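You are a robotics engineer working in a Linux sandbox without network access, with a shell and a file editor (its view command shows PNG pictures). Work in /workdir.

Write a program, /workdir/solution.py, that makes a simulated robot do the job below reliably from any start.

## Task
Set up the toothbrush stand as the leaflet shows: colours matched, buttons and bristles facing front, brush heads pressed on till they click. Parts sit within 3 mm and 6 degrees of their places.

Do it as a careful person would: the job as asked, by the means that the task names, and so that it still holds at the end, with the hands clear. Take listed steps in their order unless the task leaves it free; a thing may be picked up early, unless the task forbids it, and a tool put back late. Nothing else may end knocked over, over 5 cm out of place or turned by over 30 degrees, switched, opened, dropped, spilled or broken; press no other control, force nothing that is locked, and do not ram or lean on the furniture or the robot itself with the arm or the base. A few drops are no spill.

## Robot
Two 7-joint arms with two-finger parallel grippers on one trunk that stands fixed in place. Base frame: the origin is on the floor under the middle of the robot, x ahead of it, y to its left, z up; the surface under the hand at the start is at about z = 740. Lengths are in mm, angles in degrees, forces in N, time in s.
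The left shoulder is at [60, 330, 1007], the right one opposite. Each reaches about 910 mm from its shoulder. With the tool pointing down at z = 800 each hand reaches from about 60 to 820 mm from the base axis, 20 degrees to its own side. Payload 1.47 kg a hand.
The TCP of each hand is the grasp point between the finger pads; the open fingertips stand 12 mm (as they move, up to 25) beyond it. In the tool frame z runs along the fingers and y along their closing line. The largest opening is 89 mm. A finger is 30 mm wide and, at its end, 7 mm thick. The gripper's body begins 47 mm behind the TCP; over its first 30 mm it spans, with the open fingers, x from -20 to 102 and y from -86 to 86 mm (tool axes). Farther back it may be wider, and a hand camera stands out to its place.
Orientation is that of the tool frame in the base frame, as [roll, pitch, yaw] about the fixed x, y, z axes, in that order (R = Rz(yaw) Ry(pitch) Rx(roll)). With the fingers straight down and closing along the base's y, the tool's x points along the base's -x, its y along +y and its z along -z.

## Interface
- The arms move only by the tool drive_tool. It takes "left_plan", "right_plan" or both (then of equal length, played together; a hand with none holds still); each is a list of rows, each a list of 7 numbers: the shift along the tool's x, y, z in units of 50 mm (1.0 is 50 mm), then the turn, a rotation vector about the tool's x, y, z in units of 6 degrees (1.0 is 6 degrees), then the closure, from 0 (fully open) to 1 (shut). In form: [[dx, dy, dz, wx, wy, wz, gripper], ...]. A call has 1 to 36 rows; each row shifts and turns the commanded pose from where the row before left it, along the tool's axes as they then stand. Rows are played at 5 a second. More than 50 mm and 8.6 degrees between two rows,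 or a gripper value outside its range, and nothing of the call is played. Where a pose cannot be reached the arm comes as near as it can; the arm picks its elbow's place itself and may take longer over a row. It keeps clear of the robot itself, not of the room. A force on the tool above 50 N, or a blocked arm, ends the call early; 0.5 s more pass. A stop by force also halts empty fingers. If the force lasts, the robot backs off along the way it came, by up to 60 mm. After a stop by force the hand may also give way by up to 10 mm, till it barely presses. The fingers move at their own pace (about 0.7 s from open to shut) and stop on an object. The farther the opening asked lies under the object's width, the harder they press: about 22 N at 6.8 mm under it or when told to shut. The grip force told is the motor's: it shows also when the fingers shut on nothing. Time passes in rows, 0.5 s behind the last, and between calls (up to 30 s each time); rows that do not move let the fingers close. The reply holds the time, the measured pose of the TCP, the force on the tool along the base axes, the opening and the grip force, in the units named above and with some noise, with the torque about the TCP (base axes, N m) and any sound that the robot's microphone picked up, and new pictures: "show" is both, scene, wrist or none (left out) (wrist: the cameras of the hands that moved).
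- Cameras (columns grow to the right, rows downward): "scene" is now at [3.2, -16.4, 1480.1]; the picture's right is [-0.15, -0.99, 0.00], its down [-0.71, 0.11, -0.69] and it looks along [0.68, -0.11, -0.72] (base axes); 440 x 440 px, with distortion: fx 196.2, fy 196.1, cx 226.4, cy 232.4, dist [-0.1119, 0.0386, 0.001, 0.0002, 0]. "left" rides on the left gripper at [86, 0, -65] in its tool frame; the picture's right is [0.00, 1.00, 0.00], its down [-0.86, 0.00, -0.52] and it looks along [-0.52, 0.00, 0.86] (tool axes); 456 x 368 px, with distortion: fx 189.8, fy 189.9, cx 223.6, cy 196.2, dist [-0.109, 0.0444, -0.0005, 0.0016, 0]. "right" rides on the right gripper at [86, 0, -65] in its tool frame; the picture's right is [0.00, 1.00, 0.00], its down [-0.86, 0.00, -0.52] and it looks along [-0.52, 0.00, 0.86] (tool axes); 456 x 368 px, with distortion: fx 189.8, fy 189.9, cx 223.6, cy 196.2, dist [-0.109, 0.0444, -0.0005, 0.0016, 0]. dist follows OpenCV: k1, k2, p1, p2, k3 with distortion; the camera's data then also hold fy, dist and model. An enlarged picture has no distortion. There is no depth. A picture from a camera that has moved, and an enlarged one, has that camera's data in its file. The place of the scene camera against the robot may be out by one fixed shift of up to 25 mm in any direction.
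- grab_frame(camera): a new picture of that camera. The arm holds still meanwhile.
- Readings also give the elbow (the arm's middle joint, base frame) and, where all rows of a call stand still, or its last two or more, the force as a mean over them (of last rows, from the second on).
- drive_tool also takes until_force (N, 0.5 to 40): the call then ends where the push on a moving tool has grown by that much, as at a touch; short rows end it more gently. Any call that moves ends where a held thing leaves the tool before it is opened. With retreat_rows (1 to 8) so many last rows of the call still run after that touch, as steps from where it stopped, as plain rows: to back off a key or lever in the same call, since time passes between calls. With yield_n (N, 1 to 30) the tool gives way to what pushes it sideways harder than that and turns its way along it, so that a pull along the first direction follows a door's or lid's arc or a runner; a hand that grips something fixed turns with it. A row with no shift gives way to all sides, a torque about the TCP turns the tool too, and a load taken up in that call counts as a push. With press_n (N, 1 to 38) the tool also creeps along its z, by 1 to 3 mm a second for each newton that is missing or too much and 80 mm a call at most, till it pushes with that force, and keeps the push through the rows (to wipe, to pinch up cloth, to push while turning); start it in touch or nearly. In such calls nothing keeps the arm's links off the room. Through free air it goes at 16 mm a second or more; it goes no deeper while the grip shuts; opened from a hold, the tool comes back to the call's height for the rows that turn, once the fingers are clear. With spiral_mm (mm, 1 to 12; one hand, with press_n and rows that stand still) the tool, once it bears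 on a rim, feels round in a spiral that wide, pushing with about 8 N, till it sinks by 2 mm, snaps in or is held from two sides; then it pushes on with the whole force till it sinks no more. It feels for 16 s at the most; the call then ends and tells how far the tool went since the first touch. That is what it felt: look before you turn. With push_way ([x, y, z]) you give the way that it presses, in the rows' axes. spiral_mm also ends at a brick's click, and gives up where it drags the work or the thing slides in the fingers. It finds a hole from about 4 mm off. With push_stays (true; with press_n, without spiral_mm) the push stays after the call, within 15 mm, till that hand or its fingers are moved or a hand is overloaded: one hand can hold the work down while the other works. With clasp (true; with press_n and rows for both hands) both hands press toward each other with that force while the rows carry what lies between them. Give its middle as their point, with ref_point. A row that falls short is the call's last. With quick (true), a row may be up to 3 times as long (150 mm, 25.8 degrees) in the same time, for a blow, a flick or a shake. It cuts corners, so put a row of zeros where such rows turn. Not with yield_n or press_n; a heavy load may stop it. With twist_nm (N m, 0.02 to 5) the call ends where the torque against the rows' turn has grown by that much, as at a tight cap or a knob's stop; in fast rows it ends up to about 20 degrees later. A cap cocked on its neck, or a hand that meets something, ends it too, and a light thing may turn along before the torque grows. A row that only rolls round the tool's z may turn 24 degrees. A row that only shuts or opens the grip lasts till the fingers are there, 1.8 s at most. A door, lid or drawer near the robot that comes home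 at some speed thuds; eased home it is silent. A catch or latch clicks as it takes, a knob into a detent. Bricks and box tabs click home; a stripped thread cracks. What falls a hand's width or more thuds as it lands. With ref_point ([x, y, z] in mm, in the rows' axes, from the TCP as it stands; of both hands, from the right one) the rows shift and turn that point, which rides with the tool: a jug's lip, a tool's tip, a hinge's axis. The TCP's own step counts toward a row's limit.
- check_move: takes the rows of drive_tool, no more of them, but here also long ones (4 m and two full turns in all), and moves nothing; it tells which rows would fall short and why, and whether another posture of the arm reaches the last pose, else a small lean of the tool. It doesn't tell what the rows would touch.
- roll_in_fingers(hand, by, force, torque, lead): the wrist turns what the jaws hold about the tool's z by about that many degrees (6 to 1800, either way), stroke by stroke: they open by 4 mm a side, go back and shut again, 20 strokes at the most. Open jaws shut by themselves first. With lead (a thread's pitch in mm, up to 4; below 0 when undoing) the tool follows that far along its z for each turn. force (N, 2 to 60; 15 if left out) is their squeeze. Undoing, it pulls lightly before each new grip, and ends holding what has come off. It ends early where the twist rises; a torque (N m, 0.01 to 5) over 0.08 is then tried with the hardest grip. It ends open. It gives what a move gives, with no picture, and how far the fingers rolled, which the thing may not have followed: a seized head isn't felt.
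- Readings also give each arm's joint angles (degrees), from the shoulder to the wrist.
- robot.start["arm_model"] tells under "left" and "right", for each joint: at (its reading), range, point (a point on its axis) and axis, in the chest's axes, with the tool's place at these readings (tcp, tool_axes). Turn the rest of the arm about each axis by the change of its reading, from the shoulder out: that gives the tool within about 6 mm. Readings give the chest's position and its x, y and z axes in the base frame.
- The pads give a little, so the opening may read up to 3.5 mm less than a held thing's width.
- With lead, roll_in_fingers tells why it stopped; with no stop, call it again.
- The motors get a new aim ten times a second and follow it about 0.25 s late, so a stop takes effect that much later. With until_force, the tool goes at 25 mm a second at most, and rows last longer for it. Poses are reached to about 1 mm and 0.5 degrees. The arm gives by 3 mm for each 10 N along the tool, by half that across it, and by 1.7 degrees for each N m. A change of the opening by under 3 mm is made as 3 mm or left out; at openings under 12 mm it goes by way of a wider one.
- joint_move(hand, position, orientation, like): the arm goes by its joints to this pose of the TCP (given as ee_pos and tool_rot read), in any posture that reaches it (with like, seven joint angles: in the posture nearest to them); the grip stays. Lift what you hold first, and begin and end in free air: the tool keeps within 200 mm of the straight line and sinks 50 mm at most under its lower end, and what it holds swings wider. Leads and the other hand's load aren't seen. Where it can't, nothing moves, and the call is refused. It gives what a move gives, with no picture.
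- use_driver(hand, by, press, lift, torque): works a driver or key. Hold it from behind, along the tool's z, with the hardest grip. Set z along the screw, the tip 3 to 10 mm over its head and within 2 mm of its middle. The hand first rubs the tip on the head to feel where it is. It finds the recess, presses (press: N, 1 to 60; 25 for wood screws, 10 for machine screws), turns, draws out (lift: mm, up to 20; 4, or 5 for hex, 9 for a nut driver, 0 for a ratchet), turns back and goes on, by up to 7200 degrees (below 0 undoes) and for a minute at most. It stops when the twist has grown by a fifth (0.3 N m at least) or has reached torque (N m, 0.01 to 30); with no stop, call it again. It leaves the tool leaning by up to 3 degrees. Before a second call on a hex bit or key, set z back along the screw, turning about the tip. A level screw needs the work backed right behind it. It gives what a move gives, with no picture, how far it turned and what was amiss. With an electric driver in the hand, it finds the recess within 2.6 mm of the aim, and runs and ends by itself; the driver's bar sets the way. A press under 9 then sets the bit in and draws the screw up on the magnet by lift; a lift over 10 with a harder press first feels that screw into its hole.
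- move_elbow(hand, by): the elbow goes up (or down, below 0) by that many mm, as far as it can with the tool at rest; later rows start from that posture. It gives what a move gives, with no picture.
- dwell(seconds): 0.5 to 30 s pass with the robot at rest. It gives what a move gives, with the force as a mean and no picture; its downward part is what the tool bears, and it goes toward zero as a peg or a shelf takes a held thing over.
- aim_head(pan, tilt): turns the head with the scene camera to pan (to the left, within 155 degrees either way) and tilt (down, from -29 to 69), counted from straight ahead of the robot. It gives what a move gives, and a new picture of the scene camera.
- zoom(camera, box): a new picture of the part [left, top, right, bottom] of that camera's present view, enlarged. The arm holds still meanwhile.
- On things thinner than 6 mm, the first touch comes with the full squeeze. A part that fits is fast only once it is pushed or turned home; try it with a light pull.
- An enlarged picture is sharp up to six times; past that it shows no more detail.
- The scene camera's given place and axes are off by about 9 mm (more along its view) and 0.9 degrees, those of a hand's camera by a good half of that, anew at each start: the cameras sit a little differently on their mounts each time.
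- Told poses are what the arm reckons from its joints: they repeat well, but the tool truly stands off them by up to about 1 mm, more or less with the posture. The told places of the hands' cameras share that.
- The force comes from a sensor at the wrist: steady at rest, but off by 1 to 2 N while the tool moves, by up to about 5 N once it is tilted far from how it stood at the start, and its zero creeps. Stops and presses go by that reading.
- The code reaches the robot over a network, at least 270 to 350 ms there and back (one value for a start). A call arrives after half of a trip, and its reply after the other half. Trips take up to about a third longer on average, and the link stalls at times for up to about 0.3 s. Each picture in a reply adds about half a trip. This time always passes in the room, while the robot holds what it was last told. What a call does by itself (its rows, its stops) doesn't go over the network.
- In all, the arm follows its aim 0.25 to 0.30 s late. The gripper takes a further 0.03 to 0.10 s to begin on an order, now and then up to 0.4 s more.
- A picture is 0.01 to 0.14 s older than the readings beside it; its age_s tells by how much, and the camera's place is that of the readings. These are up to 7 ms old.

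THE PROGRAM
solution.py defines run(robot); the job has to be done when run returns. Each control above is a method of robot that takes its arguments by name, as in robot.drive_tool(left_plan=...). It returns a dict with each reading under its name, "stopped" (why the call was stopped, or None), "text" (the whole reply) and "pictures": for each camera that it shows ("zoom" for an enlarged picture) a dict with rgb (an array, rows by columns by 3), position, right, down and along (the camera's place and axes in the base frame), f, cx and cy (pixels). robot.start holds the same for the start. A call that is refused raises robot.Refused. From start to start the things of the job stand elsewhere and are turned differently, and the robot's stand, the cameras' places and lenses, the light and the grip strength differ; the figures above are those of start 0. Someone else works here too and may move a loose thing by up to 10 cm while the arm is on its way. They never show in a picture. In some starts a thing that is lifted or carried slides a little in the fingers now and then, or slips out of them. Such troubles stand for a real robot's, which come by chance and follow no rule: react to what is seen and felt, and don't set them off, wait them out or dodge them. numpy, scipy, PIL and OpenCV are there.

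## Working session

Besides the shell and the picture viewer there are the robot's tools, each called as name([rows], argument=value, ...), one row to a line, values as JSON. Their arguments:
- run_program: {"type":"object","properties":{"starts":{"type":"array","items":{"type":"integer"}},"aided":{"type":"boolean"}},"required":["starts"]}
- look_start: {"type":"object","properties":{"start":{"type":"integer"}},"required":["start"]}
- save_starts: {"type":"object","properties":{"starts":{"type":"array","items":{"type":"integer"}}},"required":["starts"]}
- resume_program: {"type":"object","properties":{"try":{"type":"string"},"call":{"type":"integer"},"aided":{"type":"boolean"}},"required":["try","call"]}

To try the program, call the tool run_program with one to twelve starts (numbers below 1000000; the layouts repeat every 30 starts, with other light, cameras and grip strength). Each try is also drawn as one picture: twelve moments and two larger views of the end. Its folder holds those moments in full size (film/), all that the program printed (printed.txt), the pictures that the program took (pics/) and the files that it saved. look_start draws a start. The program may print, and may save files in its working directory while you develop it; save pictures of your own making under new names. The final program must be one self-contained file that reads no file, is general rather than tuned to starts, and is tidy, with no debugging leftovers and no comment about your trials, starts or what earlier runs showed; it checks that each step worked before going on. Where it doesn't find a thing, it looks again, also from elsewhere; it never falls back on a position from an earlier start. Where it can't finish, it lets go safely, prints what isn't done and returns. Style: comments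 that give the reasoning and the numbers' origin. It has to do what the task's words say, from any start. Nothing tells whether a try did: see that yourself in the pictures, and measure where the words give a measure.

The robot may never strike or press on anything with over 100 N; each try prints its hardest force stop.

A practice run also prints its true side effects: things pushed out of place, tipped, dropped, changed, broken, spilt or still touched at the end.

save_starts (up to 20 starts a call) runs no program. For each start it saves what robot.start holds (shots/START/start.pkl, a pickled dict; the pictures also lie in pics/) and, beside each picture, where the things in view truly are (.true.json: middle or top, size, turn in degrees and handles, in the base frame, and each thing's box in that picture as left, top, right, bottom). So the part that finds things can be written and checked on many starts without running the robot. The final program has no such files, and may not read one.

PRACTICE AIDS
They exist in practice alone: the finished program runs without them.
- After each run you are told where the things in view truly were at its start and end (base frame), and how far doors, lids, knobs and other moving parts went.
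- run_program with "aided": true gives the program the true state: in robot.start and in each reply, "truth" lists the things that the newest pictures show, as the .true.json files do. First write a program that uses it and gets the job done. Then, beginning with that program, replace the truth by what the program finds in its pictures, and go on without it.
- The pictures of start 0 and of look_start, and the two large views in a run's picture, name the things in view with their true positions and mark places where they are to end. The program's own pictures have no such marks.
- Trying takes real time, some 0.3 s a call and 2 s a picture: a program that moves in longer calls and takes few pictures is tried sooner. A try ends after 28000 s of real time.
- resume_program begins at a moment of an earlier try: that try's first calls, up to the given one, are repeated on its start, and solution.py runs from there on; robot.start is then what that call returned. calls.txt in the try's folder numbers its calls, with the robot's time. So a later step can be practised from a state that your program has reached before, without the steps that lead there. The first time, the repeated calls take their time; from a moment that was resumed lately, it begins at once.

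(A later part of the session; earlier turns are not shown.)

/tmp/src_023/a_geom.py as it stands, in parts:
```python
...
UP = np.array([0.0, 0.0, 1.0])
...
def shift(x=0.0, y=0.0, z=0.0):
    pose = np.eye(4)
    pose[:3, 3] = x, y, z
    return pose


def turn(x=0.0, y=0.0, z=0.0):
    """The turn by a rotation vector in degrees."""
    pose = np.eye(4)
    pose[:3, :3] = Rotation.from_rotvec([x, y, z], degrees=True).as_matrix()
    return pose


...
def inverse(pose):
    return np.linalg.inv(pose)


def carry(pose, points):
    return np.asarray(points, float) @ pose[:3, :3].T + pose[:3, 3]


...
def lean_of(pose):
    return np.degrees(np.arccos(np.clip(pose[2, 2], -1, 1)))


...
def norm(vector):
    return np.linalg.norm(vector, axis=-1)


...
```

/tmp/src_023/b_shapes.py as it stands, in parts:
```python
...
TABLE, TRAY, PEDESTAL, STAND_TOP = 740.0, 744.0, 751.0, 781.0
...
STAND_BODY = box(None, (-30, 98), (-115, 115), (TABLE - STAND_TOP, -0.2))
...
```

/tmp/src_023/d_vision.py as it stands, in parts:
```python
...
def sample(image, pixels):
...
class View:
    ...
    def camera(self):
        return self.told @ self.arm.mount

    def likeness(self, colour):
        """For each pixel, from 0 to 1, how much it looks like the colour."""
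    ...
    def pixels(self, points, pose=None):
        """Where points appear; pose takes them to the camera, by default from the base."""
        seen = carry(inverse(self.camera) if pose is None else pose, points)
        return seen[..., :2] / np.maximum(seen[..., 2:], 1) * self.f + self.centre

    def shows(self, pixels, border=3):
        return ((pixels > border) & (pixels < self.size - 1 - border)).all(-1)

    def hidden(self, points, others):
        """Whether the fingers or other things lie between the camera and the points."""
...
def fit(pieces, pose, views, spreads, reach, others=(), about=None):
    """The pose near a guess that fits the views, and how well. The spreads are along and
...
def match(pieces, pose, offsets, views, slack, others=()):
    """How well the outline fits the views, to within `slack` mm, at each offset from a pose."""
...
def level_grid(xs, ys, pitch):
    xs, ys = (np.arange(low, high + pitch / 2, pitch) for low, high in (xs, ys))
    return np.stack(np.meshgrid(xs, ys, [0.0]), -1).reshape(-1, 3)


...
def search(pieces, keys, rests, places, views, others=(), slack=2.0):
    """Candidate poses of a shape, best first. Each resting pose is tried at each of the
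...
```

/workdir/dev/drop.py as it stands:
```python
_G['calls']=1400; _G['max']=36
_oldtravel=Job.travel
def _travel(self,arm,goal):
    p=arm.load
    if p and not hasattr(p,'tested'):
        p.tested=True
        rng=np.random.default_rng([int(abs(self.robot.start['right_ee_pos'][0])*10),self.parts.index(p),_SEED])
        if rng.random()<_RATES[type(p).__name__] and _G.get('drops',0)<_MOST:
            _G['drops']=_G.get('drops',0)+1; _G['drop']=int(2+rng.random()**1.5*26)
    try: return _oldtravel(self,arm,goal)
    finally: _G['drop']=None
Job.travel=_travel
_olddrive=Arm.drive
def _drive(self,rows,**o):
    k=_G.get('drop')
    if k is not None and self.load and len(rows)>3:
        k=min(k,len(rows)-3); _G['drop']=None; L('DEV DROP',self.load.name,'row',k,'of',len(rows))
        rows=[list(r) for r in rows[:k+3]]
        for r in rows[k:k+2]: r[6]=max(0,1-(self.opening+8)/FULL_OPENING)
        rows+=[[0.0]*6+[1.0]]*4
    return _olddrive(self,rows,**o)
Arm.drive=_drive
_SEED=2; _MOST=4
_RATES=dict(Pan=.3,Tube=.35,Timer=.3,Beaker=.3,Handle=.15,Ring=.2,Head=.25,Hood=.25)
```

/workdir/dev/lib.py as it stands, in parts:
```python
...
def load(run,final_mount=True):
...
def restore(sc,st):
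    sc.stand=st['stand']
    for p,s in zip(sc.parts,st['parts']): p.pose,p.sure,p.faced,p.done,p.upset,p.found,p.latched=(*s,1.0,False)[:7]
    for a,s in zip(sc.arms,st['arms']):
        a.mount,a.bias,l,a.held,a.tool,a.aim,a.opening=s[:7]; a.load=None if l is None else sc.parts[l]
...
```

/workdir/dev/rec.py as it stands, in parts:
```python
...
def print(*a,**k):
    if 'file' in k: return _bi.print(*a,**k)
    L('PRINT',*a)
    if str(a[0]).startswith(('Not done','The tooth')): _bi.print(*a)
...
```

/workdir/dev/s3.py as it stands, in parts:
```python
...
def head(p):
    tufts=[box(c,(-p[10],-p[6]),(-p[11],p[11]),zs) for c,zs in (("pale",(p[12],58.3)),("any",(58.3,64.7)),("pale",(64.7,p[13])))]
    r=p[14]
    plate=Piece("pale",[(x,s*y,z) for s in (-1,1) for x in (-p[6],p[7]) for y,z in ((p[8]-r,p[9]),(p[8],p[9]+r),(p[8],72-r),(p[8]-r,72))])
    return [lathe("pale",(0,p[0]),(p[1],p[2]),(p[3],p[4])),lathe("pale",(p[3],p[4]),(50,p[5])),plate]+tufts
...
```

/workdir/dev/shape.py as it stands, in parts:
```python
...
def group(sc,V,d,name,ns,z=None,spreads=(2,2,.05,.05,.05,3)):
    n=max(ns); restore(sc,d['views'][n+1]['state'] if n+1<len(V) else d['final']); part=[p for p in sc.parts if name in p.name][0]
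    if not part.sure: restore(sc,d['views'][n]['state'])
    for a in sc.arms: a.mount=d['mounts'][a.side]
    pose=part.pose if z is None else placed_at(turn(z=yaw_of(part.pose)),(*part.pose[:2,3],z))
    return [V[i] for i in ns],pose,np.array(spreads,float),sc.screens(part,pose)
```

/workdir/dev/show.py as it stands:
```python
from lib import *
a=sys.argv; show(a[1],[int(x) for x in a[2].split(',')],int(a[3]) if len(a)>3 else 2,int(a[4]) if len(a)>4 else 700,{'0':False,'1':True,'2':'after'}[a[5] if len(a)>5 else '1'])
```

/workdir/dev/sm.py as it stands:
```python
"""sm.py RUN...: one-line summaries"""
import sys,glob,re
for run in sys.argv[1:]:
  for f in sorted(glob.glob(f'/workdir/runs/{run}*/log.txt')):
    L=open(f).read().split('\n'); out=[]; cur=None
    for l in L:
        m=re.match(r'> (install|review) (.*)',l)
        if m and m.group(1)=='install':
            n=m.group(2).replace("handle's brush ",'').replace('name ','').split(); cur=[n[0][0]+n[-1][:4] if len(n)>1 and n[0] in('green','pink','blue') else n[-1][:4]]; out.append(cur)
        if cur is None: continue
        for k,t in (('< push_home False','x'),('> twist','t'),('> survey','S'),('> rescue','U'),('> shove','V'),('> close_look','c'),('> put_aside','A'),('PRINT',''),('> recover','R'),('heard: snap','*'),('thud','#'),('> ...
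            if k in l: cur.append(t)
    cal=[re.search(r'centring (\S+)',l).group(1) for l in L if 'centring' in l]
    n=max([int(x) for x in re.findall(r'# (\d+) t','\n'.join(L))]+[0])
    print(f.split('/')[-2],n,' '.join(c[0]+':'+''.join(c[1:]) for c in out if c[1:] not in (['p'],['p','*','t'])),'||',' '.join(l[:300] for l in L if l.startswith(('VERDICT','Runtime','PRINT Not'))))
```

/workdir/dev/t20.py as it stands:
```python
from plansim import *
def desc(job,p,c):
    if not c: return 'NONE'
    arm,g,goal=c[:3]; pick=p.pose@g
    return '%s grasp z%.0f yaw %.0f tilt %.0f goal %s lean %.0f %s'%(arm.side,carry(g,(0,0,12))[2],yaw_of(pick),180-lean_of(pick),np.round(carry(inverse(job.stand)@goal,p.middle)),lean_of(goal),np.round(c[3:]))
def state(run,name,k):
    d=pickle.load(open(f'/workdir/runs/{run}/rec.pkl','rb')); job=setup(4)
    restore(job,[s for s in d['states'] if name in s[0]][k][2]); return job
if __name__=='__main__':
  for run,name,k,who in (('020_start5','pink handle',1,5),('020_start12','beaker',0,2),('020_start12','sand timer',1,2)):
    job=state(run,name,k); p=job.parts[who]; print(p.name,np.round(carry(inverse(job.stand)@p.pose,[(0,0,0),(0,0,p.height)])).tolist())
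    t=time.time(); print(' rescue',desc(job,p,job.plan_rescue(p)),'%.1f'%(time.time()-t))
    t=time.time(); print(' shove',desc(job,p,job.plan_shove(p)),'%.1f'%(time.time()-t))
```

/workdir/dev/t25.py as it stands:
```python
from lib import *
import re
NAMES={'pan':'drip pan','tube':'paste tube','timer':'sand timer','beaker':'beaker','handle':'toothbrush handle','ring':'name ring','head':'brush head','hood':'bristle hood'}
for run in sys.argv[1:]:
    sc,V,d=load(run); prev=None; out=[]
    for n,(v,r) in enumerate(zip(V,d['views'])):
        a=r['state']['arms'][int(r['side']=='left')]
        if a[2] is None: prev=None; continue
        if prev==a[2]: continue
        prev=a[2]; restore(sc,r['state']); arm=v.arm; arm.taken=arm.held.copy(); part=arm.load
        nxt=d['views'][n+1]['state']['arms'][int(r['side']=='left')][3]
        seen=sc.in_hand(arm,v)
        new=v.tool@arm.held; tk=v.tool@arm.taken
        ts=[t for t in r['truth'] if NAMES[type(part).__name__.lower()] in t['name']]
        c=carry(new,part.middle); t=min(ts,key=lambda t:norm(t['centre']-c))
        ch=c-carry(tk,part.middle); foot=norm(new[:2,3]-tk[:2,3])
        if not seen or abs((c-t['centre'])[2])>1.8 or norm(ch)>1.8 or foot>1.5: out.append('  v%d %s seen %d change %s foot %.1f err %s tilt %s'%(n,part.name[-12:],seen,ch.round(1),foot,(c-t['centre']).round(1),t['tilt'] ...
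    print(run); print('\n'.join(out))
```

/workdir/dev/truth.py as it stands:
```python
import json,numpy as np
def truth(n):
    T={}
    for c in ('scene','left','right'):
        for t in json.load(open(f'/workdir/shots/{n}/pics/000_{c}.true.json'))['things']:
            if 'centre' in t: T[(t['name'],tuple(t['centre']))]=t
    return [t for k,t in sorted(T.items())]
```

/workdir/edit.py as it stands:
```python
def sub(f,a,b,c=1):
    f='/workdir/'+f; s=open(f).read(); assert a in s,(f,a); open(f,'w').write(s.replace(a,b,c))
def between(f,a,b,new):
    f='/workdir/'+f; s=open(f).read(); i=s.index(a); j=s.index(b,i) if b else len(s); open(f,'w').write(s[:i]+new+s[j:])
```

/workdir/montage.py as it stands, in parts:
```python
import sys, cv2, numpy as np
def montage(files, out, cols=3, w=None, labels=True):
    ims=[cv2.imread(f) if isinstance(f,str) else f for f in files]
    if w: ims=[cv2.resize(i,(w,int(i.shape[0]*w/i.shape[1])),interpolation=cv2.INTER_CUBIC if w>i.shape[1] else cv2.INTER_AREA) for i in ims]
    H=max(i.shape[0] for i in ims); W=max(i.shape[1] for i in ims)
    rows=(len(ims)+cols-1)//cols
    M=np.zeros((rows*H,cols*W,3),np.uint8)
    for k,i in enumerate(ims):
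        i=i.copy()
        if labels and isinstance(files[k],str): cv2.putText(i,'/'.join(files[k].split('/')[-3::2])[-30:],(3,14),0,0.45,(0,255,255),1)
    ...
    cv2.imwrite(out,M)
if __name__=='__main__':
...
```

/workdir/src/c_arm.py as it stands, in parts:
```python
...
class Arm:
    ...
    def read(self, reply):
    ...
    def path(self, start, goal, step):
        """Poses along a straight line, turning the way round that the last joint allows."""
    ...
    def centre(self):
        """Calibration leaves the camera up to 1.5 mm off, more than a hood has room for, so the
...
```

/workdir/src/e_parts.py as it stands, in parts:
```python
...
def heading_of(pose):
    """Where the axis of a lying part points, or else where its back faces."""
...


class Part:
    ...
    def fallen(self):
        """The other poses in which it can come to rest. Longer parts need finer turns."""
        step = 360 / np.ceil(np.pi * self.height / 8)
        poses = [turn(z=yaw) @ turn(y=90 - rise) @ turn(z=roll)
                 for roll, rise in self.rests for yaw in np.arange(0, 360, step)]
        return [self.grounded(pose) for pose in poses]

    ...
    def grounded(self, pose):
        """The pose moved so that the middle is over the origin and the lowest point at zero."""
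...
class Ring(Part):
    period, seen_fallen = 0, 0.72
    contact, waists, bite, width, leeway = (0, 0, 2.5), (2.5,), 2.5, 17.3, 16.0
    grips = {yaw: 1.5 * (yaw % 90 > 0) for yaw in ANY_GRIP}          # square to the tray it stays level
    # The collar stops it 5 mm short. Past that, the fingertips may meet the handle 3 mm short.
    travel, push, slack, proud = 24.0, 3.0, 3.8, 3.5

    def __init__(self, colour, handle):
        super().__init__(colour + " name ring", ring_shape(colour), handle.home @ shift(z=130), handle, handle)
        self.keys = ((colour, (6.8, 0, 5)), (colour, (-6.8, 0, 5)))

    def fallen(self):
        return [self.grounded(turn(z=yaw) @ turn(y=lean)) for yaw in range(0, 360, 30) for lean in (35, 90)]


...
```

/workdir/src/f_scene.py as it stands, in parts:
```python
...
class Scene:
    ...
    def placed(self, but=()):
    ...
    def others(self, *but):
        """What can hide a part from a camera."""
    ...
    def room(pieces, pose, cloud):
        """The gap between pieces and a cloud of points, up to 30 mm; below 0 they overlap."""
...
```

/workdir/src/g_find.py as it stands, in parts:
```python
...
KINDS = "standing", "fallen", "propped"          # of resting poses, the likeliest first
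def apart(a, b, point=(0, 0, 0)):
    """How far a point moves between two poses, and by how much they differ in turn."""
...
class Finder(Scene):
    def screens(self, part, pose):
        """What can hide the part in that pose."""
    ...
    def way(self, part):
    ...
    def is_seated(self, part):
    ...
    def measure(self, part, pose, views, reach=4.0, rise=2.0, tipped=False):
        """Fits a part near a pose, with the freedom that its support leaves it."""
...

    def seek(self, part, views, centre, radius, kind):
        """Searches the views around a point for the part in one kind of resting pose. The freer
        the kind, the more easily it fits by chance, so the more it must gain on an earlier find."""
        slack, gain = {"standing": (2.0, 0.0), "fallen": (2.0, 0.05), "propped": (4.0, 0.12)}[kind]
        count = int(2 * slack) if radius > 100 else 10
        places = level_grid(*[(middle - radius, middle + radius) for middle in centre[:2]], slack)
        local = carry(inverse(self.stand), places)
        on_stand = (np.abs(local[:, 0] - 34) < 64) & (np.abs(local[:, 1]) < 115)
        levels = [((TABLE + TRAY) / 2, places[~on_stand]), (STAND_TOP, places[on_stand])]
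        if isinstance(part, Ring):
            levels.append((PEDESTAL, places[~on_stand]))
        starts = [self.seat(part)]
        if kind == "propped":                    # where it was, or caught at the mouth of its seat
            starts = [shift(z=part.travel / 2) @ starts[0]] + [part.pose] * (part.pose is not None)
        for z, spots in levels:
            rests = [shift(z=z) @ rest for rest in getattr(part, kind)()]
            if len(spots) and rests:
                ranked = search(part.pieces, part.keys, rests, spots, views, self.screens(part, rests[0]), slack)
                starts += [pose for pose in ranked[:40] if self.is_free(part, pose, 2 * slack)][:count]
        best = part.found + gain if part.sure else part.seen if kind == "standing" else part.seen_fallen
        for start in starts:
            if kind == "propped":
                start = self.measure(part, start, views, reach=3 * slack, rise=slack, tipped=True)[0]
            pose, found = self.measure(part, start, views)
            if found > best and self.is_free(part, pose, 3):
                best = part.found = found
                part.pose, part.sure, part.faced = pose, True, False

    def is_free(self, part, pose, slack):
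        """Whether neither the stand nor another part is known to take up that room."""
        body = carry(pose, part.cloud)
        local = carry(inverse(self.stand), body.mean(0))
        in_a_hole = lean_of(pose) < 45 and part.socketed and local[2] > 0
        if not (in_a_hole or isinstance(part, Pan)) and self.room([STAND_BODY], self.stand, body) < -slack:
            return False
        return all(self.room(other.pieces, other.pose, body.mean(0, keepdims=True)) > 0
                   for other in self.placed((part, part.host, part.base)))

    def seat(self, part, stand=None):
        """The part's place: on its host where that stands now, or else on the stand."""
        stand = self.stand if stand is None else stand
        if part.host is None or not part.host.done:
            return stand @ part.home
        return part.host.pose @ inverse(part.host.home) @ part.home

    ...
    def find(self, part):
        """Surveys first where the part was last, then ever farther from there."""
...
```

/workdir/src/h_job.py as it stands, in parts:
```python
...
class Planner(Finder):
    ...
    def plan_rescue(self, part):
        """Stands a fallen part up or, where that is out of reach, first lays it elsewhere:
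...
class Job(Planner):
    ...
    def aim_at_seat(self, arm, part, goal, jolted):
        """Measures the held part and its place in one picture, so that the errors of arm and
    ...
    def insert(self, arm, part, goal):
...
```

```bash
cd /workdir; cat > /tmp/e2.py <<'E'
import sys; sys.path.insert(0,'/workdir')
from edit import *
H='src/h_job.py'
between(H,"        guesses = [(0, 0, 3)","    def aim_at_seat(",'''        for slide, angle in ((0, 0), (5, 0), (10, 0), (16, 0), (2, 8), (2, -8), (10, 8), (10, -8)):
            start = about @ shift(z=-slide) @ turn(y=angle) @ inverse(about) @ taken
            wider = np.maximum(spreads, (0, 0, 0, 0, abs(angle) / 2, 0))
            pose, found = fit(part.pieces, start, [view], wider, 3, self.others(), about)
            seen |= found > 0.25
            rise = (carry(pose, part.contact) - carry(taken, part.contact))[2]
            # A large change needs better evidence than a small one.
            gain = 0.3 if angle and swing < 1 else 0.15
            if rise < 3 and found > (max(best + gain, 0.55) if slide else 0.35):
                best, arm.held = found, inverse(view.tool) @ pose
            if best > 0.75:
                break
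        return seen

''')
E
python3 /tmp/e2.py; cd dev; export OMP_NUM_THREADS=1; python3 t25.py 023_start4 023_start30 023_start9 020_start12 020_start1 020_start5
cat > t27.py <<'E'
# replay close looks / surveys offline: RUN views who
from lib import *
NAMES={'pan':'drip pan','tube':'paste tube','timer':'sand timer','beaker':'beaker','handle':'toothbrush handle','ring':'name ring','head':'brush head','hood':'bristle hood'}
run=sys.argv[1]; ns=[int(x) for x in sys.argv[2].split(',')]; sc,V,d=load(run); restore(sc,d['views'][ns[0]]['state']); part=sc.parts[int(sys.argv[3])]; radius=int(sys.argv[4])
views=[V[n] for n in ns]; centre=carry(part.pose,part.middle); part.sure=False
for kind in KINDS:
    if not part.sure or (radius<100 and part.found<0.95):
        t=time.time(); sc.seek(part,views,centre,radius,kind); c=carry(part.pose,part.middle)
        ts=[t for t in d['views'][ns[-1]]['truth'] if NAMES[type(part).__name__.lower()] in t['name']]; tr=min(ts,key=lambda t:norm(t['centre']-c))
        print(kind,part.sure,'%.2f'%part.found,c.round(),'lean %.0f'%lean_of(part.pose),'true',tr['centre'],tr['tilt'],'%.0fs'%(time.time()-t))
E
python3 t27.py 023_start13 105,106,107 12 200; python3 t27.py 023_start11 128,129 13 30;  python3 t27.py 023_start11 125,126 13 30; grep -n -A12 "DEV DROP blue handle's" ../runs/023_start8/log.txt | grep view
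```

```text
023_start4
  v32 paste tube seen 1 change [-0.1  0.  -2. ] foot 0.1 err [ 1.1 -2.4  1. ] tilt 0
  v78 nk name ring seen 1 change [0.  0.1 2.5] foot 0.1 err [ 0.3 -1.5  1.7] tilt 172
  v97 s brush head seen 1 change [ 0.1  0.2 -2.5] foot 0.3 err [ 0.6 -1.1  0.5] tilt 0
023_start30

023_start9
  v76 ue name ring seen 1 change [0.  0.1 2.5] foot 0.1 err [ 1.7 -1.4  0.5] tilt 1
020_start12
  v36 drip pan seen 1 change [-1.8 -0.1 -3.9] foot 1.6 err [-0.7  0.9 -1.6] tilt 8
  v53 paste tube seen 0 change [0. 0. 0.] foot 0.0 err [ 8.  -1.8 20.8] tilt 41
  v76 paste tube seen 1 change [-0.3  0.1 -4.7] foot 0.5 err [-0.7  1.3  0.9] tilt 0
  v145 en name ring seen 1 change [-0.1 -0.  -1.9] foot 0.1 err [-0.8  1.2 -0.6] tilt 1
020_start1
  v31 paste tube seen 1 change [-0.  -0.2 -0.5] foot 0.1 err [-2.2  0.6  4.6] tilt 1
  v37 paste tube seen 1 change [0.  0.1 2.5] foot 0.2 err [-0.9 -0.7  2. ] tilt 0
  v133 blue hood seen 1 change [-0.4  0.1  2.3] foot 0.4 err [-0.2 -0.8  1.1] tilt 0
020_start5
  v25 paste tube seen 1 change [ 0.  -0.2 -4.2] foot 0.3 err [ 0.9 -0.   0.3] tilt 0
  v58 ue name ring seen 1 change [0.  0.  1.8] foot 0.0 err [ 1.  -0.9 -0. ] tilt 5
  v74 s brush head seen 1 change [-0.  -0.  -0.7] foot 0.0 err [ 1.7 -1.1 -2.6] tilt 0
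standing False 0.97 [525.  38. 970.] lean 0 true [520.0, 37.0, 948.0] 7 2s
fallen False 0.97 [525.  38. 970.] lean 0 true [520.0, 37.0, 948.0] 7 38s
propped True 0.78 [521.  39. 948.] lean 7 true [520.0, 37.0, 948.0] 7 10s
standing True 0.90 [391. 242. 754.] lean 0 true [391.0, 241.0, 752.0] 90 0s
fallen True 0.90 [391. 242. 754.] lean 0 true [391.0, 241.0, 752.0] 90 1s
propped True 0.90 [391. 242. 754.] lean 0 true [391.0, 241.0, 752.0] 90 1s
standing True 0.78 [391. 242. 754.] lean 0 true [391.0, 241.0, 752.0] 90 0s
fallen True 0.87 [391. 242. 752.] lean 90 true [391.0, 241.0, 752.0] 90 1s
propped True 0.87 [391. 242. 752.] lean 90 true [391.0, 241.0, 752.0] 90 1s
1051-      view 100 call 472
1053-      view 101 call 475
1055-      view 102 call 478
```

```bash
cd /workdir/dev; export OMP_NUM_THREADS=1; python3 t27.py 023_start8 100,101,102 12 200; python3 t27.py 023_start11 125,126,127 13 30; python3 show.py 023_start11 125,126,128,129 4 400 2
```

```text
standing False 0.98 [473.  87. 970.] lean 1 true [477.0, 84.0, 948.0] 7 3s
fallen False 0.98 [473.  87. 970.] lean 1 true [477.0, 84.0, 948.0] 7 44s
propped False 0.98 [473.  87. 970.] lean 1 true [477.0, 84.0, 948.0] 7 13s
standing True 0.72 [392. 243. 752.] lean 0 true [391.0, 241.0, 752.0] 90 1s
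fallen True 0.72 [392. 243. 752.] lean 0 true [391.0, 241.0, 752.0] 90 1s
propped True 0.72 [392. 243. 752.] lean 0 true [391.0, 241.0, 752.0] 90 2s
```

View /workdir/tmp/t.png

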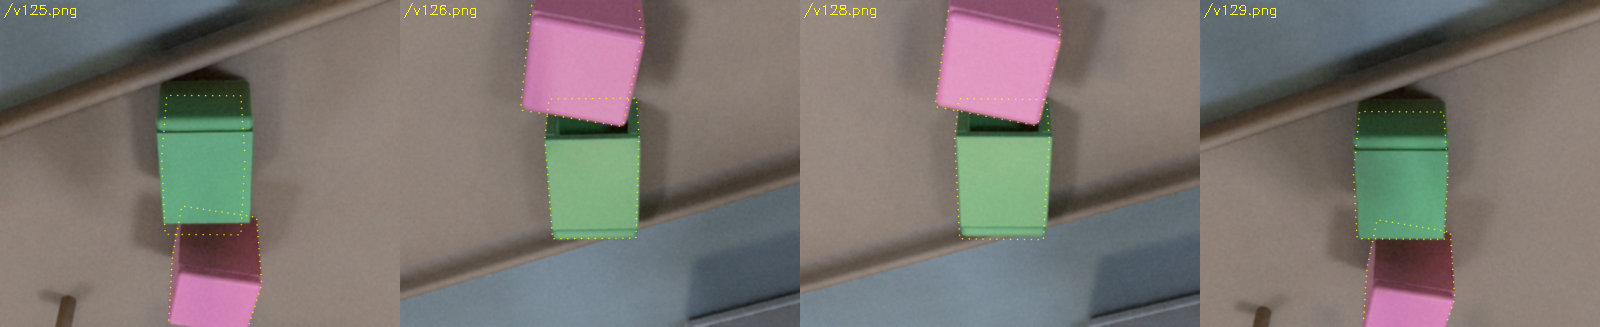

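```bash
cd /workdir/dev; export OMP_NUM_THREADS=1; cat > t28.py <<'E'
from lib import *
sc,V,d=load('023_start11'); restore(sc,d['views'][128]['state']); part=sc.parts[13]
for ns in ([128,129],[125,126,127]):
  views=[V[n] for n in ns]
  for yaw in (-19,71):
   for roll in (0,90):
    p=shift(391.4,242,744)@part.grounded(turn(z=yaw)@turn(y=90)@turn(z=roll))
    q,f=sc.measure(part,p,views); q,f2=sc.measure(part,q,views); print(ns,yaw,roll,'%.2f %.2f'%(f,f2),carry(q,part.middle).round(1),'%.0f %.0f'%(lean_of(q),heading_of(q)), '%.3f'%match(part.pieces,q,np.zeros((1,3)),views,0.5,sc.others(part))[0])
  p=shift(391.4,242,744)@turn(z=-19); q,f=sc.measure(part,p,views); print(' standing %.2f'%f,carry(q,part.middle).round(1),'%.3f'%match(part.pieces,q,np.zeros((1,3)),views,0.5,sc.others(part))[0])
E
python3 t28.py
```

```text
[128, 129] -19 0 0.58 0.57 [394.6 242.6 758.5] 94 -19 0.395
[128, 129] -19 90 0.48 0.49 [394.2 241.3 756.3] 92 -19 0.403
[128, 129] 71 0 0.55 0.56 [392.5 241.8 751.1] 92 71 0.449
[128, 129] 71 90 0.86 0.86 [391.3 242.2 752.4] 89 71 0.660
 standing 0.91 [391.4 242.3 753.7] 0.680
[125, 126, 127] -19 0 0.50 0.49 [395.  243.1 756.4] 91 -20 0.312
[125, 126, 127] -19 90 0.51 0.52 [394.  240.9 756. ] 92 -19 0.343
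[125, 126, 127] 71 0 0.52 0.53 [392.5 241.6 751.2] 90 70 0.418
[125, 126, 127] 71 90 0.81 0.80 [391.3 242.  752.4] 89 70 0.603
 standing 0.71 [391.2 241.9 753.4] 0.571
```

```bash
cd /workdir/dev; export OMP_NUM_THREADS=1; cat > t29.py <<'E'
from lib import *
for run,ns,who in (('023_start8',[100,101,102],12),('023_start13',[105,106,107],12),('023_start30',[81,82,83],10),('023_start6',[81,82,83],9),('023_start7',[103,104,105],15)):
  sc,V,d=load(run); restore(sc,d['views'][ns[0]]['state']); part=sc.parts[who]; views=[V[n] for n in ns]
  for up in (0.5,0.75):
   for lean in ((0,0),(7,0),(-7,0),(0,7),(0,-7)):
    p=shift(z=part.travel*up)@sc.seat(part)@turn(*lean)
    q=sc.measure(part,p,views,reach=12,rise=4,tipped=True)[0]; q,f=sc.measure(part,q,views); print(run,part.name[-10:],up,lean,'%.2f'%f,carry(q,part.middle).round(0),'%.0f'%lean_of(q)) if f>0.4 or lean==(0,0) else 0
E
python3 t29.py
```

```text
023_start8 brush head 0.5 (0, 0) 0.43 [472.  87. 946.] 0
023_start8 brush head 0.5 (7, 0) 0.68 [473.  81. 948.] 7
023_start8 brush head 0.5 (-7, 0) 0.71 [473.  81. 948.] 7
023_start8 brush head 0.5 (0, 7) 0.70 [473.  81. 948.] 7
023_start8 brush head 0.5 (0, -7) 0.69 [473.  81. 948.] 8
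023_start8 brush head 0.75 (0, 0) 0.43 [472.  86. 947.] 0
023_start8 brush head 0.75 (7, 0) 0.68 [473.  81. 948.] 7
023_start8 brush head 0.75 (-7, 0) 0.67 [473.  81. 948.] 7
023_start8 brush head 0.75 (0, 7) 0.67 [473.  81. 948.] 7
023_start8 brush head 0.75 (0, -7) 0.68 [473.  81. 948.] 7
023_start13 brush head 0.5 (0, 0) 0.61 [525.  38. 948.] 0
023_start13 brush head 0.5 (7, 0) 0.78 [522.  38. 948.] 7
023_start13 brush head 0.5 (-7, 0) 0.76 [522.  38. 948.] 7
023_start13 brush head 0.5 (0, 7) 0.78 [522.  38. 948.] 7
023_start13 brush head 0.5 (0, -7) 0.79 [522.  38. 948.] 7
023_start13 brush head 0.75 (0, 0) 0.61 [525.  38. 948.] 0
023_start13 brush head 0.75 (7, 0) 0.78 [522.  38. 948.] 7
023_start13 brush head 0.75 (-7, 0) 0.79 [522.  38. 948.] 7
023_start13 brush head 0.75 (0, 7) 0.78 [522.  38. 948.] 7
023_start13 brush head 0.75 (0, -7) 0.79 [522.  38. 948.] 7
023_start30 brush head 0.5 (0, 0) 0.00 [ 576. -106.  943.] 0
023_start30 brush head 0.75 (0, 0) 0.00 [ 576. -106.  948.] 0
023_start6  name ring 0.5 (0, 0) 0.60 [525. 136. 891.] 0
023_start6  name ring 0.5 (7, 0) 0.60 [525. 136. 893.] 16
023_start6  name ring 0.5 (-7, 0) 0.62 [525. 136. 891.] 6
023_start6  name ring 0.5 (0, 7) 0.64 [525. 136. 893.] 19
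023_start6  name ring 0.5 (0, -7) 0.63 [525. 136. 891.] 5
023_start6  name ring 0.75 (0, 0) 0.60 [525. 136. 892.] 0
023_start6  name ring 0.75 (7, 0) 0.61 [525. 136. 894.] 16
023_start6  name ring 0.75 (-7, 0) 0.61 [525. 136. 891.] 0
023_start6  name ring 0.75 (0, 7) 0.61 [525. 136. 893.] 15
023_start6  name ring 0.75 (0, -7) 0.60 [525. 136. 894.] 16
023_start7 blue hood 0.5 (0, 0) 0.27 [473. 186. 976.] 0
023_start7 blue hood 0.75 (0, 0) 0.25 [472. 186. 976.] 0
```

```bash
cd /workdir; python3 - <<'E'
import glob,re,collections,numpy as np
R=collections.defaultdict(list)
for f in sorted(glob.glob('runs/02*/log.txt')+glob.glob('runs/019*/log.txt')):
    L=open(f).read().split('\n'); run=f.split('/')[1]; name=None
    for i,l in enumerate(L):
        m=re.match(r'\s*> (seek|confirm) (.*)',l)
        if m: name=m.group(2).split()[-1]; kind=m.group(1)
        g=re.search(r'< (seek|confirm) .*pose \[([^\]]*)\].* f([\d.]+) mine-true \[([^\]]*)\] dyaw \S+ tilt (\d+)',l)
        if g and float(g.group(3))>0:
            p=np.array(g.group(2).split(),float); e=np.linalg.norm(np.array(g.group(4).split(),float))
            if e<4.5 and name in('ring','head','hood'): R[name,g.group(1),'seat' if p[2]>850 else 'low'].append(float(g.group(3)))
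            elif e>8 and name in('ring','head','hood'): print(run,name,g.group(1),g.group(3),p[:3].round(),round(e))
for k,v in sorted(R.items()): print(k,len(v),np.percentile(v,[0,2,10,50,90]).round(2))
E
```

```text
023_start13 head seek 0.61 [618.  11. 779.] 198
023_start13 head seek 0.74 [618.  13. 775.] 204
023_start13 head confirm 0.76 [618.  13. 776.] 203
023_start30 ring seek 0.71 [573.  47. 780.] 78
023_start30 ring seek 0.74 [587.  42. 787.] 72
023_start30 ring seek 0.74 [587.  42. 787.] 72
023_start30 ring confirm 0.65 [587.  42. 788.] 72
023_start30 ring seek 0.79 [634.  90. 752.] 8
023_start42 ring seek 0.74 [474.  96. 780.] 114
023_start42 ring seek 0.69 [478.  96. 780.] 114
023_start42 ring seek 0.69 [478.  96. 780.] 114
023_start42 ring seek 0.92 [479.  95. 796.] 100
023_start42 ring confirm 0.91 [478.  95. 797.] 100
023_start8 head seek 0.64 [567.  65. 748.] 204
023_start8 head seek 0.69 [566. 148. 753.] 219
023_start8 head seek 0.69 [566. 148. 753.] 219
023_start8 head confirm 0.66 [566. 147. 757.] 217
('head', 'confirm', 'low') 155 [0.66 0.75 0.8  0.9  0.98]
('head', 'confirm', 'seat') 50 [0.82 0.83 0.87 0.9  0.95]
('head', 'seek', 'low') 75 [0.67 0.7  0.79 0.87 0.92]
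('hood', 'confirm', 'low') 260 [0.61 0.7  0.81 0.98 1.  ]
('hood', 'confirm', 'seat') 117 [0.91 0.93 0.97 1.   1.  ]
('hood', 'seek', 'low') 91 [0.66 0.7  0.74 0.85 0.92]
('ring', 'confirm', 'low') 140 [0.71 0.73 0.79 0.87 0.99]
('ring', 'confirm', 'seat') 59 [0.54 0.67 0.71 0.79 0.89]
('ring', 'seek', 'low') 96 [0.69 0.7  0.79 0.88 0.96]
('ring', 'seek', 'seat') 4 [0.76 0.76 0.76 0.76 0.77]
```

```bash
cd /workdir; cat > /tmp/e3.py <<'E'
import sys; sys.path.insert(0,'/workdir')
from edit import *
G='src/g_find.py'; P='src/e_parts.py'
between(G,"    def seek(","    def seat(",'''    def seek(self, part, views, centre, radius, kind):
        """Searches the views around a point for the part in one kind of resting pose. The freer
        the kind, the more easily it fits by chance, so the more it must gain on an earlier find."""
        slack, gain = {"standing": (2.0, 0.0), "fallen": (2.0, 0.05), "propped": (4.0, 0.12)}[kind]
        count = int(2 * slack) if radius > 100 else 10
        places = level_grid(*[(middle - radius, middle + radius) for middle in centre[:2]], slack)
        local = carry(inverse(self.stand), places)
        on_stand = (np.abs(local[:, 0] - 34) < 64) & (np.abs(local[:, 1]) < 115)
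        levels = [((TABLE + TRAY) / 2, places[~on_stand]), (STAND_TOP, places[on_stand])]
        if isinstance(part, Ring):
            levels.append((PEDESTAL, places[~on_stand]))
        starts = [part.pose] if kind == "propped" and part.pose is not None else []
        for z, spots in levels:
            rests = [shift(z=z) @ rest for rest in getattr(part, kind)()]
            if len(spots) and rests:
                ranked = search(part.pieces, part.keys, rests, spots, views, self.screens(part, rests[0]), slack)
                starts += [pose for pose in ranked[:40] if self.is_free(part, pose, 2 * slack)][:count]
        loose = starts if kind == "propped" else []
        if kind == "standing" and part.upset:                        # in its seat, or caught at the mouth
            starts.append(self.seat(part))
            loose.append(shift(*-part.travel / 2 * self.way(part)) @ self.seat(part) @ turn(y=6))
        settled = [self.measure(part, pose, views, reach=12, rise=4, tipped=True)[0] for pose in loose]
        best = part.found + gain if part.sure else part.seen if kind == "standing" else part.seen_fallen
        for start in settled if kind == "propped" else starts + settled:
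            pose, found = self.measure(part, start, views)
            if found > best and self.is_free(part, pose, 3):
                best = part.found = found
                part.pose, part.sure, part.faced = pose, True, False

    def is_free(self, part, pose, slack):
        """Whether neither the stand nor another part is known to take up that room."""
        if apart(pose, self.seat(part))[0] < part.travel + 5:
            return True
        body = carry(pose, part.cloud)
        solids = [(other.pieces, other.pose) for other in self.placed([part])]
        if not (part.socketed and lean_of(pose) < 45):               # else it may stand in another's hole
            solids.append(([STAND_BODY], self.stand))
        return all(self.room(*solid, body) > -slack for solid in solids)

''')
sub(P,"    period, seen_fallen = 0, 0.72\n","    period, seen, seen_fallen = 0, 0.66, 0.72            # a bare handle's top fits to 0.6\n")
sub(P,"np.ceil(np.pi * self.height / 8)","np.ceil(np.pi * max(self.height, 50) / 8)")
E
python3 /tmp/e3.py; cd dev; export OMP_NUM_THREADS=1; sed -i 's/part.sure=False$/part.sure=False; part.upset=True/' t27.py; python3 t27.py 023_start8 100,101,102 12 200; python3 t27.py 023_start11 125,126,127 13 30; grep -n -A12 "DEV DROP blue name" ../runs/023_start42/log.txt ../runs/023_start30/log.txt | grep view
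```

```text
standing True 0.68 [473.  81. 948.] lean 7 true [477.0, 84.0, 948.0] 7 3s
standing True 0.72 [392. 243. 752.] lean 0 true [391.0, 241.0, 752.0] 90 1s
fallen True 0.79 [391. 242. 752.] lean 90 true [391.0, 241.0, 752.0] 90 1s
propped True 0.79 [391. 242. 752.] lean 90 true [391.0, 241.0, 752.0] 90 2s
../runs/023_start42/log.txt-910-      view 90 call 425
../runs/023_start42/log.txt-912-      view 91 call 428
../runs/023_start42/log.txt-914-      view 92 call 431
../runs/023_start30/log.txt-664-      view 63 call 290
../runs/023_start30/log.txt-666-      view 64 call 293
../runs/023_start30/log.txt-668-      view 65 call 296
```

```bash
cd /workdir/dev; export OMP_NUM_THREADS=1; python3 t27.py 023_start42 90,91,92 9 200; python3 t27.py 023_start30 63,64,65 9 200; python3 t27.py 023_start6 81,82,83 9 200;  python3 t27.py 023_start13 105,106,107 12 200; python3 - <<'E'
from t20 import *
job=state('023_start6','pink hood',0); p=job.parts[13]; print(carry(inverse(job.stand)@p.pose,p.middle),lean_of(p.pose),heading_of(p.pose))
for k in range(3):
    t=time.time(); c=job.plan_rescue(p); print(desc(job,p,c),heading_of(c[2]),'%.1f'%(time.time()-t)); p.pose=c[2]
    if lean_of(p.pose)<5: break
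E
```

```text
standing True 0.74 [477.  87. 896.] lean 0 true [476.0, 87.0, 896.0] 0 1s
standing True 0.73 [576.  38. 892.] lean 10 true [576.0, -35.0, 896.0] 0 1s
standing True 0.75 [372. 295. 750.] lean 0 true [374.0, 296.0, 751.0] 28 1s
standing True 0.78 [522.  38. 948.] lean 7 true [520.0, 37.0, 948.0] 7 3s
[-105.49   -0.45  -31.72] 83.70763646181793 13.980857150540134
left grasp z14 yaw 14 tilt 0 goal [-105.  -50.  -30.] lean 84 [16. 12.] 133.98085715054012 0.3
right grasp z21 yaw -46 tilt 31 goal [-105.   -0.  -29.] lean 0 [16. 12.] -106.06808014287489 0.1
```

```bash
cd /workdir/dev; export OMP_NUM_THREADS=1; cat > t30.py <<'E'
from lib import *
import re
res={0:[],1:[]}
for run in sys.argv[1:]:
    sc,V,d=load(run)
    for n,(v,r) in enumerate(zip(V,d['views'])):
        if n<18: continue
        restore(sc,r['state'])
        if v.arm.load: continue
        for ring in sc.parts[7:10]:
            h=ring.host
            if not h.sure or h.pose is None or not sc.is_seated(h) or h.head.sure and h.head.pose[2,3]>850: continue
            seat=h.pose@shift(z=130); px=v.pixels(seat[None,:3,3])
            if not v.shows(px,15)[0] or v.hidden(seat[None,:3,3]+6*UP,[])[0]: continue
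            on=any('name ring' in t['name'] and norm(t['centre']-seat[:3,3])<8 for t in r['truth'])
            was=h.done; h.done=True
            q,f=sc.measure(ring,seat,[v]); h.done=was
            # colour at the collar's wall
            eye=carry(inverse(seat),v.camera[:3,3]); u=np.r_[eye[:2]/norm(eye[:2]),0]; w=np.cross(UP,u)
            pts=carry(seat,[3.9*u+k*w+z*UP for k in (-1,0,1) for z in (1.5,2.5)])
            c=sample(v.likeness(ring.pieces[0].colour),v.pixels(pts)).mean()
            res[int(on)].append((f,c,norm(eye),np.degrees(np.arccos(eye[2]/norm(eye)))))
for k,x in res.items():
    x=np.array(x); print('ring on' if k else 'bare',len(x),'found',np.percentile(x[:,0],[0,10,50,90,100]).round(2),'colour',np.percentile(x[:,1],[0,2,10,50,90,98,100]).round(2))
    print(x[(x[:,1]>0.5)!=k][:12])
E
python3 t30.py 023_start4 023_start30 023_start6 023_start9 023_start42 023_start11
```

```text
bare 95 found [0.29 0.46 0.54 0.69 0.83] colour [0.   0.   0.   0.   0.71 1.   1.  ]
[[  0.49   0.75 175.29  42.52]
 [  0.44   0.73 191.28  42.62]
 [  0.77   0.89 219.16  28.92]
 [  0.68   1.   204.65  20.28]
 [  0.67   1.   203.85  20.39]
 [  0.52   0.56 161.25  33.61]
 [  0.77   1.   192.62  12.65]
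 [  0.61   0.71 267.8   45.25]
 [  0.76   1.   191.66  12.71]
 [  0.64   0.77 266.84  45.8 ]
 [  0.75   1.   192.92  12.61]
 [  0.62   0.6  268.28  45.41]]
ring on 61 found [0.56 0.69 0.78 0.86 0.93] colour [0.71 0.85 1.   1.   1.   1.   1.  ]
[]
```

```bash
cd /workdir; cat > /tmp/e4.py <<'E'
import sys; sys.path.insert(0,'/workdir')
from edit import *
G='src/g_find.py'; P='src/e_parts.py'
between(G,"        starts = [part.pose] if kind == \"propped\"","    def seat(",'''        starts = []
        for z, spots in levels:
            rests = [shift(z=z) @ rest for rest in getattr(part, kind)()]
            if len(spots) and rests:
                ranked = search(part.pieces, part.keys, rests, spots, views, self.screens(part, rests[0]), slack)
                starts += [pose for pose in ranked[:40] if self.is_free(part, pose, 2 * slack)][:count]

        def settled(pose):
            return self.measure(part, pose, views, reach=12, rise=4, tipped=True)[0]

        if kind == "propped":
            starts = [settled(pose) for pose in starts + [part.pose] if pose is not None]
        elif kind == "standing" and part.upset:                      # in its seat, or caught at the mouth
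            seat = self.seat(part)
            starts += [seat, settled(shift(*-part.travel / 2 * self.way(part)) @ seat @ turn(y=6))]
        best = part.found + gain if part.sure else part.seen if kind == "standing" else part.seen_fallen
        for start in starts:
            pose, found = self.measure(part, start, views)
            if found > best and self.is_free(part, pose, 3):
                best = part.found = found
                part.pose, part.sure, part.faced = pose, True, False

    def is_free(self, part, pose, slack):
        """Whether neither the stand nor another part is known to take up that room. At its
        seat a part cannot be too deep: that is how a bare handle's top passes for a ring."""
        off = pose[:3, 3] - self.seat(part)[:3, 3]
        if norm(off) < part.travel + 5 and lean_of(pose) < 45:
            return off @ self.way(part) < slack - 0.5
        solids = [(other.pieces, other.pose) for other in self.placed([part])]
        if not (part.socketed and lean_of(pose) < 45):               # else it may stand in another's hole
            solids.append(([STAND_BODY], self.stand))
        return all(self.room(*solid, carry(pose, part.cloud)) > -slack for solid in solids)

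''')
sub(P,"0, 0.66, 0.72            # a bare handle's top fits to 0.6\n","0, 0.66, 0.72\n")
E
python3 /tmp/e4.py; cd dev; export OMP_NUM_THREADS=1;  python3 t27.py 023_start42 90,91,92 9 200; python3 t27.py 023_start30 63,64,65 9 200; python3 t27.py 023_start8 100,101,102 12 200; cat ../dev/t18.py | head -30
```

```text
standing True 0.74 [477.  87. 896.] lean 0 true [476.0, 87.0, 896.0] 0 1s
standing False 0.94 [576.  38. 945.] lean 0 true [576.0, -35.0, 896.0] 0 0s
fallen True 0.88 [567.  49. 788.] lean 85 true [632.0, 86.0, 749.0] 90 3s
standing True 0.68 [473.  81. 948.] lean 7 true [477.0, 84.0, 948.0] 7 3s
"""t18.py RUN [fresh]: replays all surveys, lists disagreements with the truth"""
from lib import *
import re,multiprocessing as mp
from plansim import KIND
def one(run):
    sc,V,d=load(run); L=open(f'/workdir/runs/{run}/log.txt').read().split('\n'); out=[]; k=0
    for i,l in enumerate(L):
        m=re.match(r'\s*> survey (\S+) (\S+)',l)
        if not m: continue
        ns=[int(x.split()[1]) for x in L[i:i+45] if re.match(r'\s*view',x)][:3]
        if len(ns)<3 or k>7: continue
        k+=1; restore(sc,d['views'][ns[2]]['state']); c=carry(sc.stand,(float(m.group(1)),float(m.group(2)),0))
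        if len(sys.argv)>2:
            for p in sc.parts:
                if not p.done: p.sure=False; p.upset=True
        t0=time.time(); sc.take_stock([V[n] for n in ns],c); T=[t for t in d['views'][ns[2]]['truth'] if 'centre' in t]; bad=[]
        for p in sc.parts:
            if p.done: continue
            ts=[t for t in T if KIND[type(p).__name__] in t['name']]
            if p.sure and ts and np.abs(p.pose[:2,3]-c[:2]).max()<200:
                q=carry(p.pose,p.middle); t=min(ts,key=lambda t:norm(t['centre']-q))
                if norm(t['centre']-q)>6 or abs(t['tilt']-lean_of(p.pose))>5: bad.append('%s off %.0f lean %.0f/%d f%.2f'%(p.name,norm(t['centre']-q),lean_of(p.pose),t['tilt'],p.found))
        for t in T:
            if any(v in t['name'] for v in KIND.values()) and np.abs(t['centre'][:2]-c[:2]).max()<150 and not any(p.sure and norm(carry(p.pose,p.middle)-t['centre'])<8 for p in sc.parts): bad.append('MISSED %s %s %d'%(t['name'],t['centre'],t['tilt']))
        out.append('v%d(%.0fs)%s'%(ns[0],time.time()-t0,bad or ''))
    return run+' '+' '.join(out)
if __name__=='__main__':
    cv2.setNumThreads(1)
    for r in map(one,[f.split('/')[-1] for f in sorted(glob.glob(f'/workdir/runs/{sys.argv[1]}*'))]): print(r,flush=True)
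```

```bash
cd /workdir; cat > /tmp/e5.py <<'E'
import sys; sys.path.insert(0,'/workdir')
from edit import *
G='src/g_find.py'
sub(G,'''        solids = [(other.pieces, other.pose) for other in self.placed([part])]
''','''        if isinstance(part, Ring) and norm(off[:2]) < 25:            # so does the mark around the handle
            return False
        solids = [(other.pieces, other.pose) for other in self.placed([part])]
''')
sub('dev/drop.py',"_G['drop']=int(2+rng.random()**1.5*26)","_G['drop']=int(rng.integers(2,7) if rng.random()<.7 else rng.integers(7,20))")
sub('dev/drop.py',"_SEED=2","_SEED=3")
sub('dev/drop.py',"k=min(k,len(rows)-3)","k=min(k,len(rows)-4)")
E
python3 /tmp/e5.py; cd dev; export OMP_NUM_THREADS=1;  python3 t27.py 023_start30 63,64,65 9 200; cd ..; grep -n "shove" dev/rec.py dev/sm.py | cut -c1-80; python3 build.py dev/rec.py dev/drop.py
```

```text
standing False 0.94 [576.  38. 945.] lean 0 true [576.0, -35.0, 896.0] 0 0s
fallen True 0.87 [631.  87. 744.] lean 87 true [632.0, 86.0, 749.0] 90 3s
dev/rec.py:75:        ('calibrate',1,lambda s,arm:'mount %s bias %s stand %s cen
dev/sm.py:11:        for k,t in (('< push_home False','x'),('> twist','t'),('> s
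```

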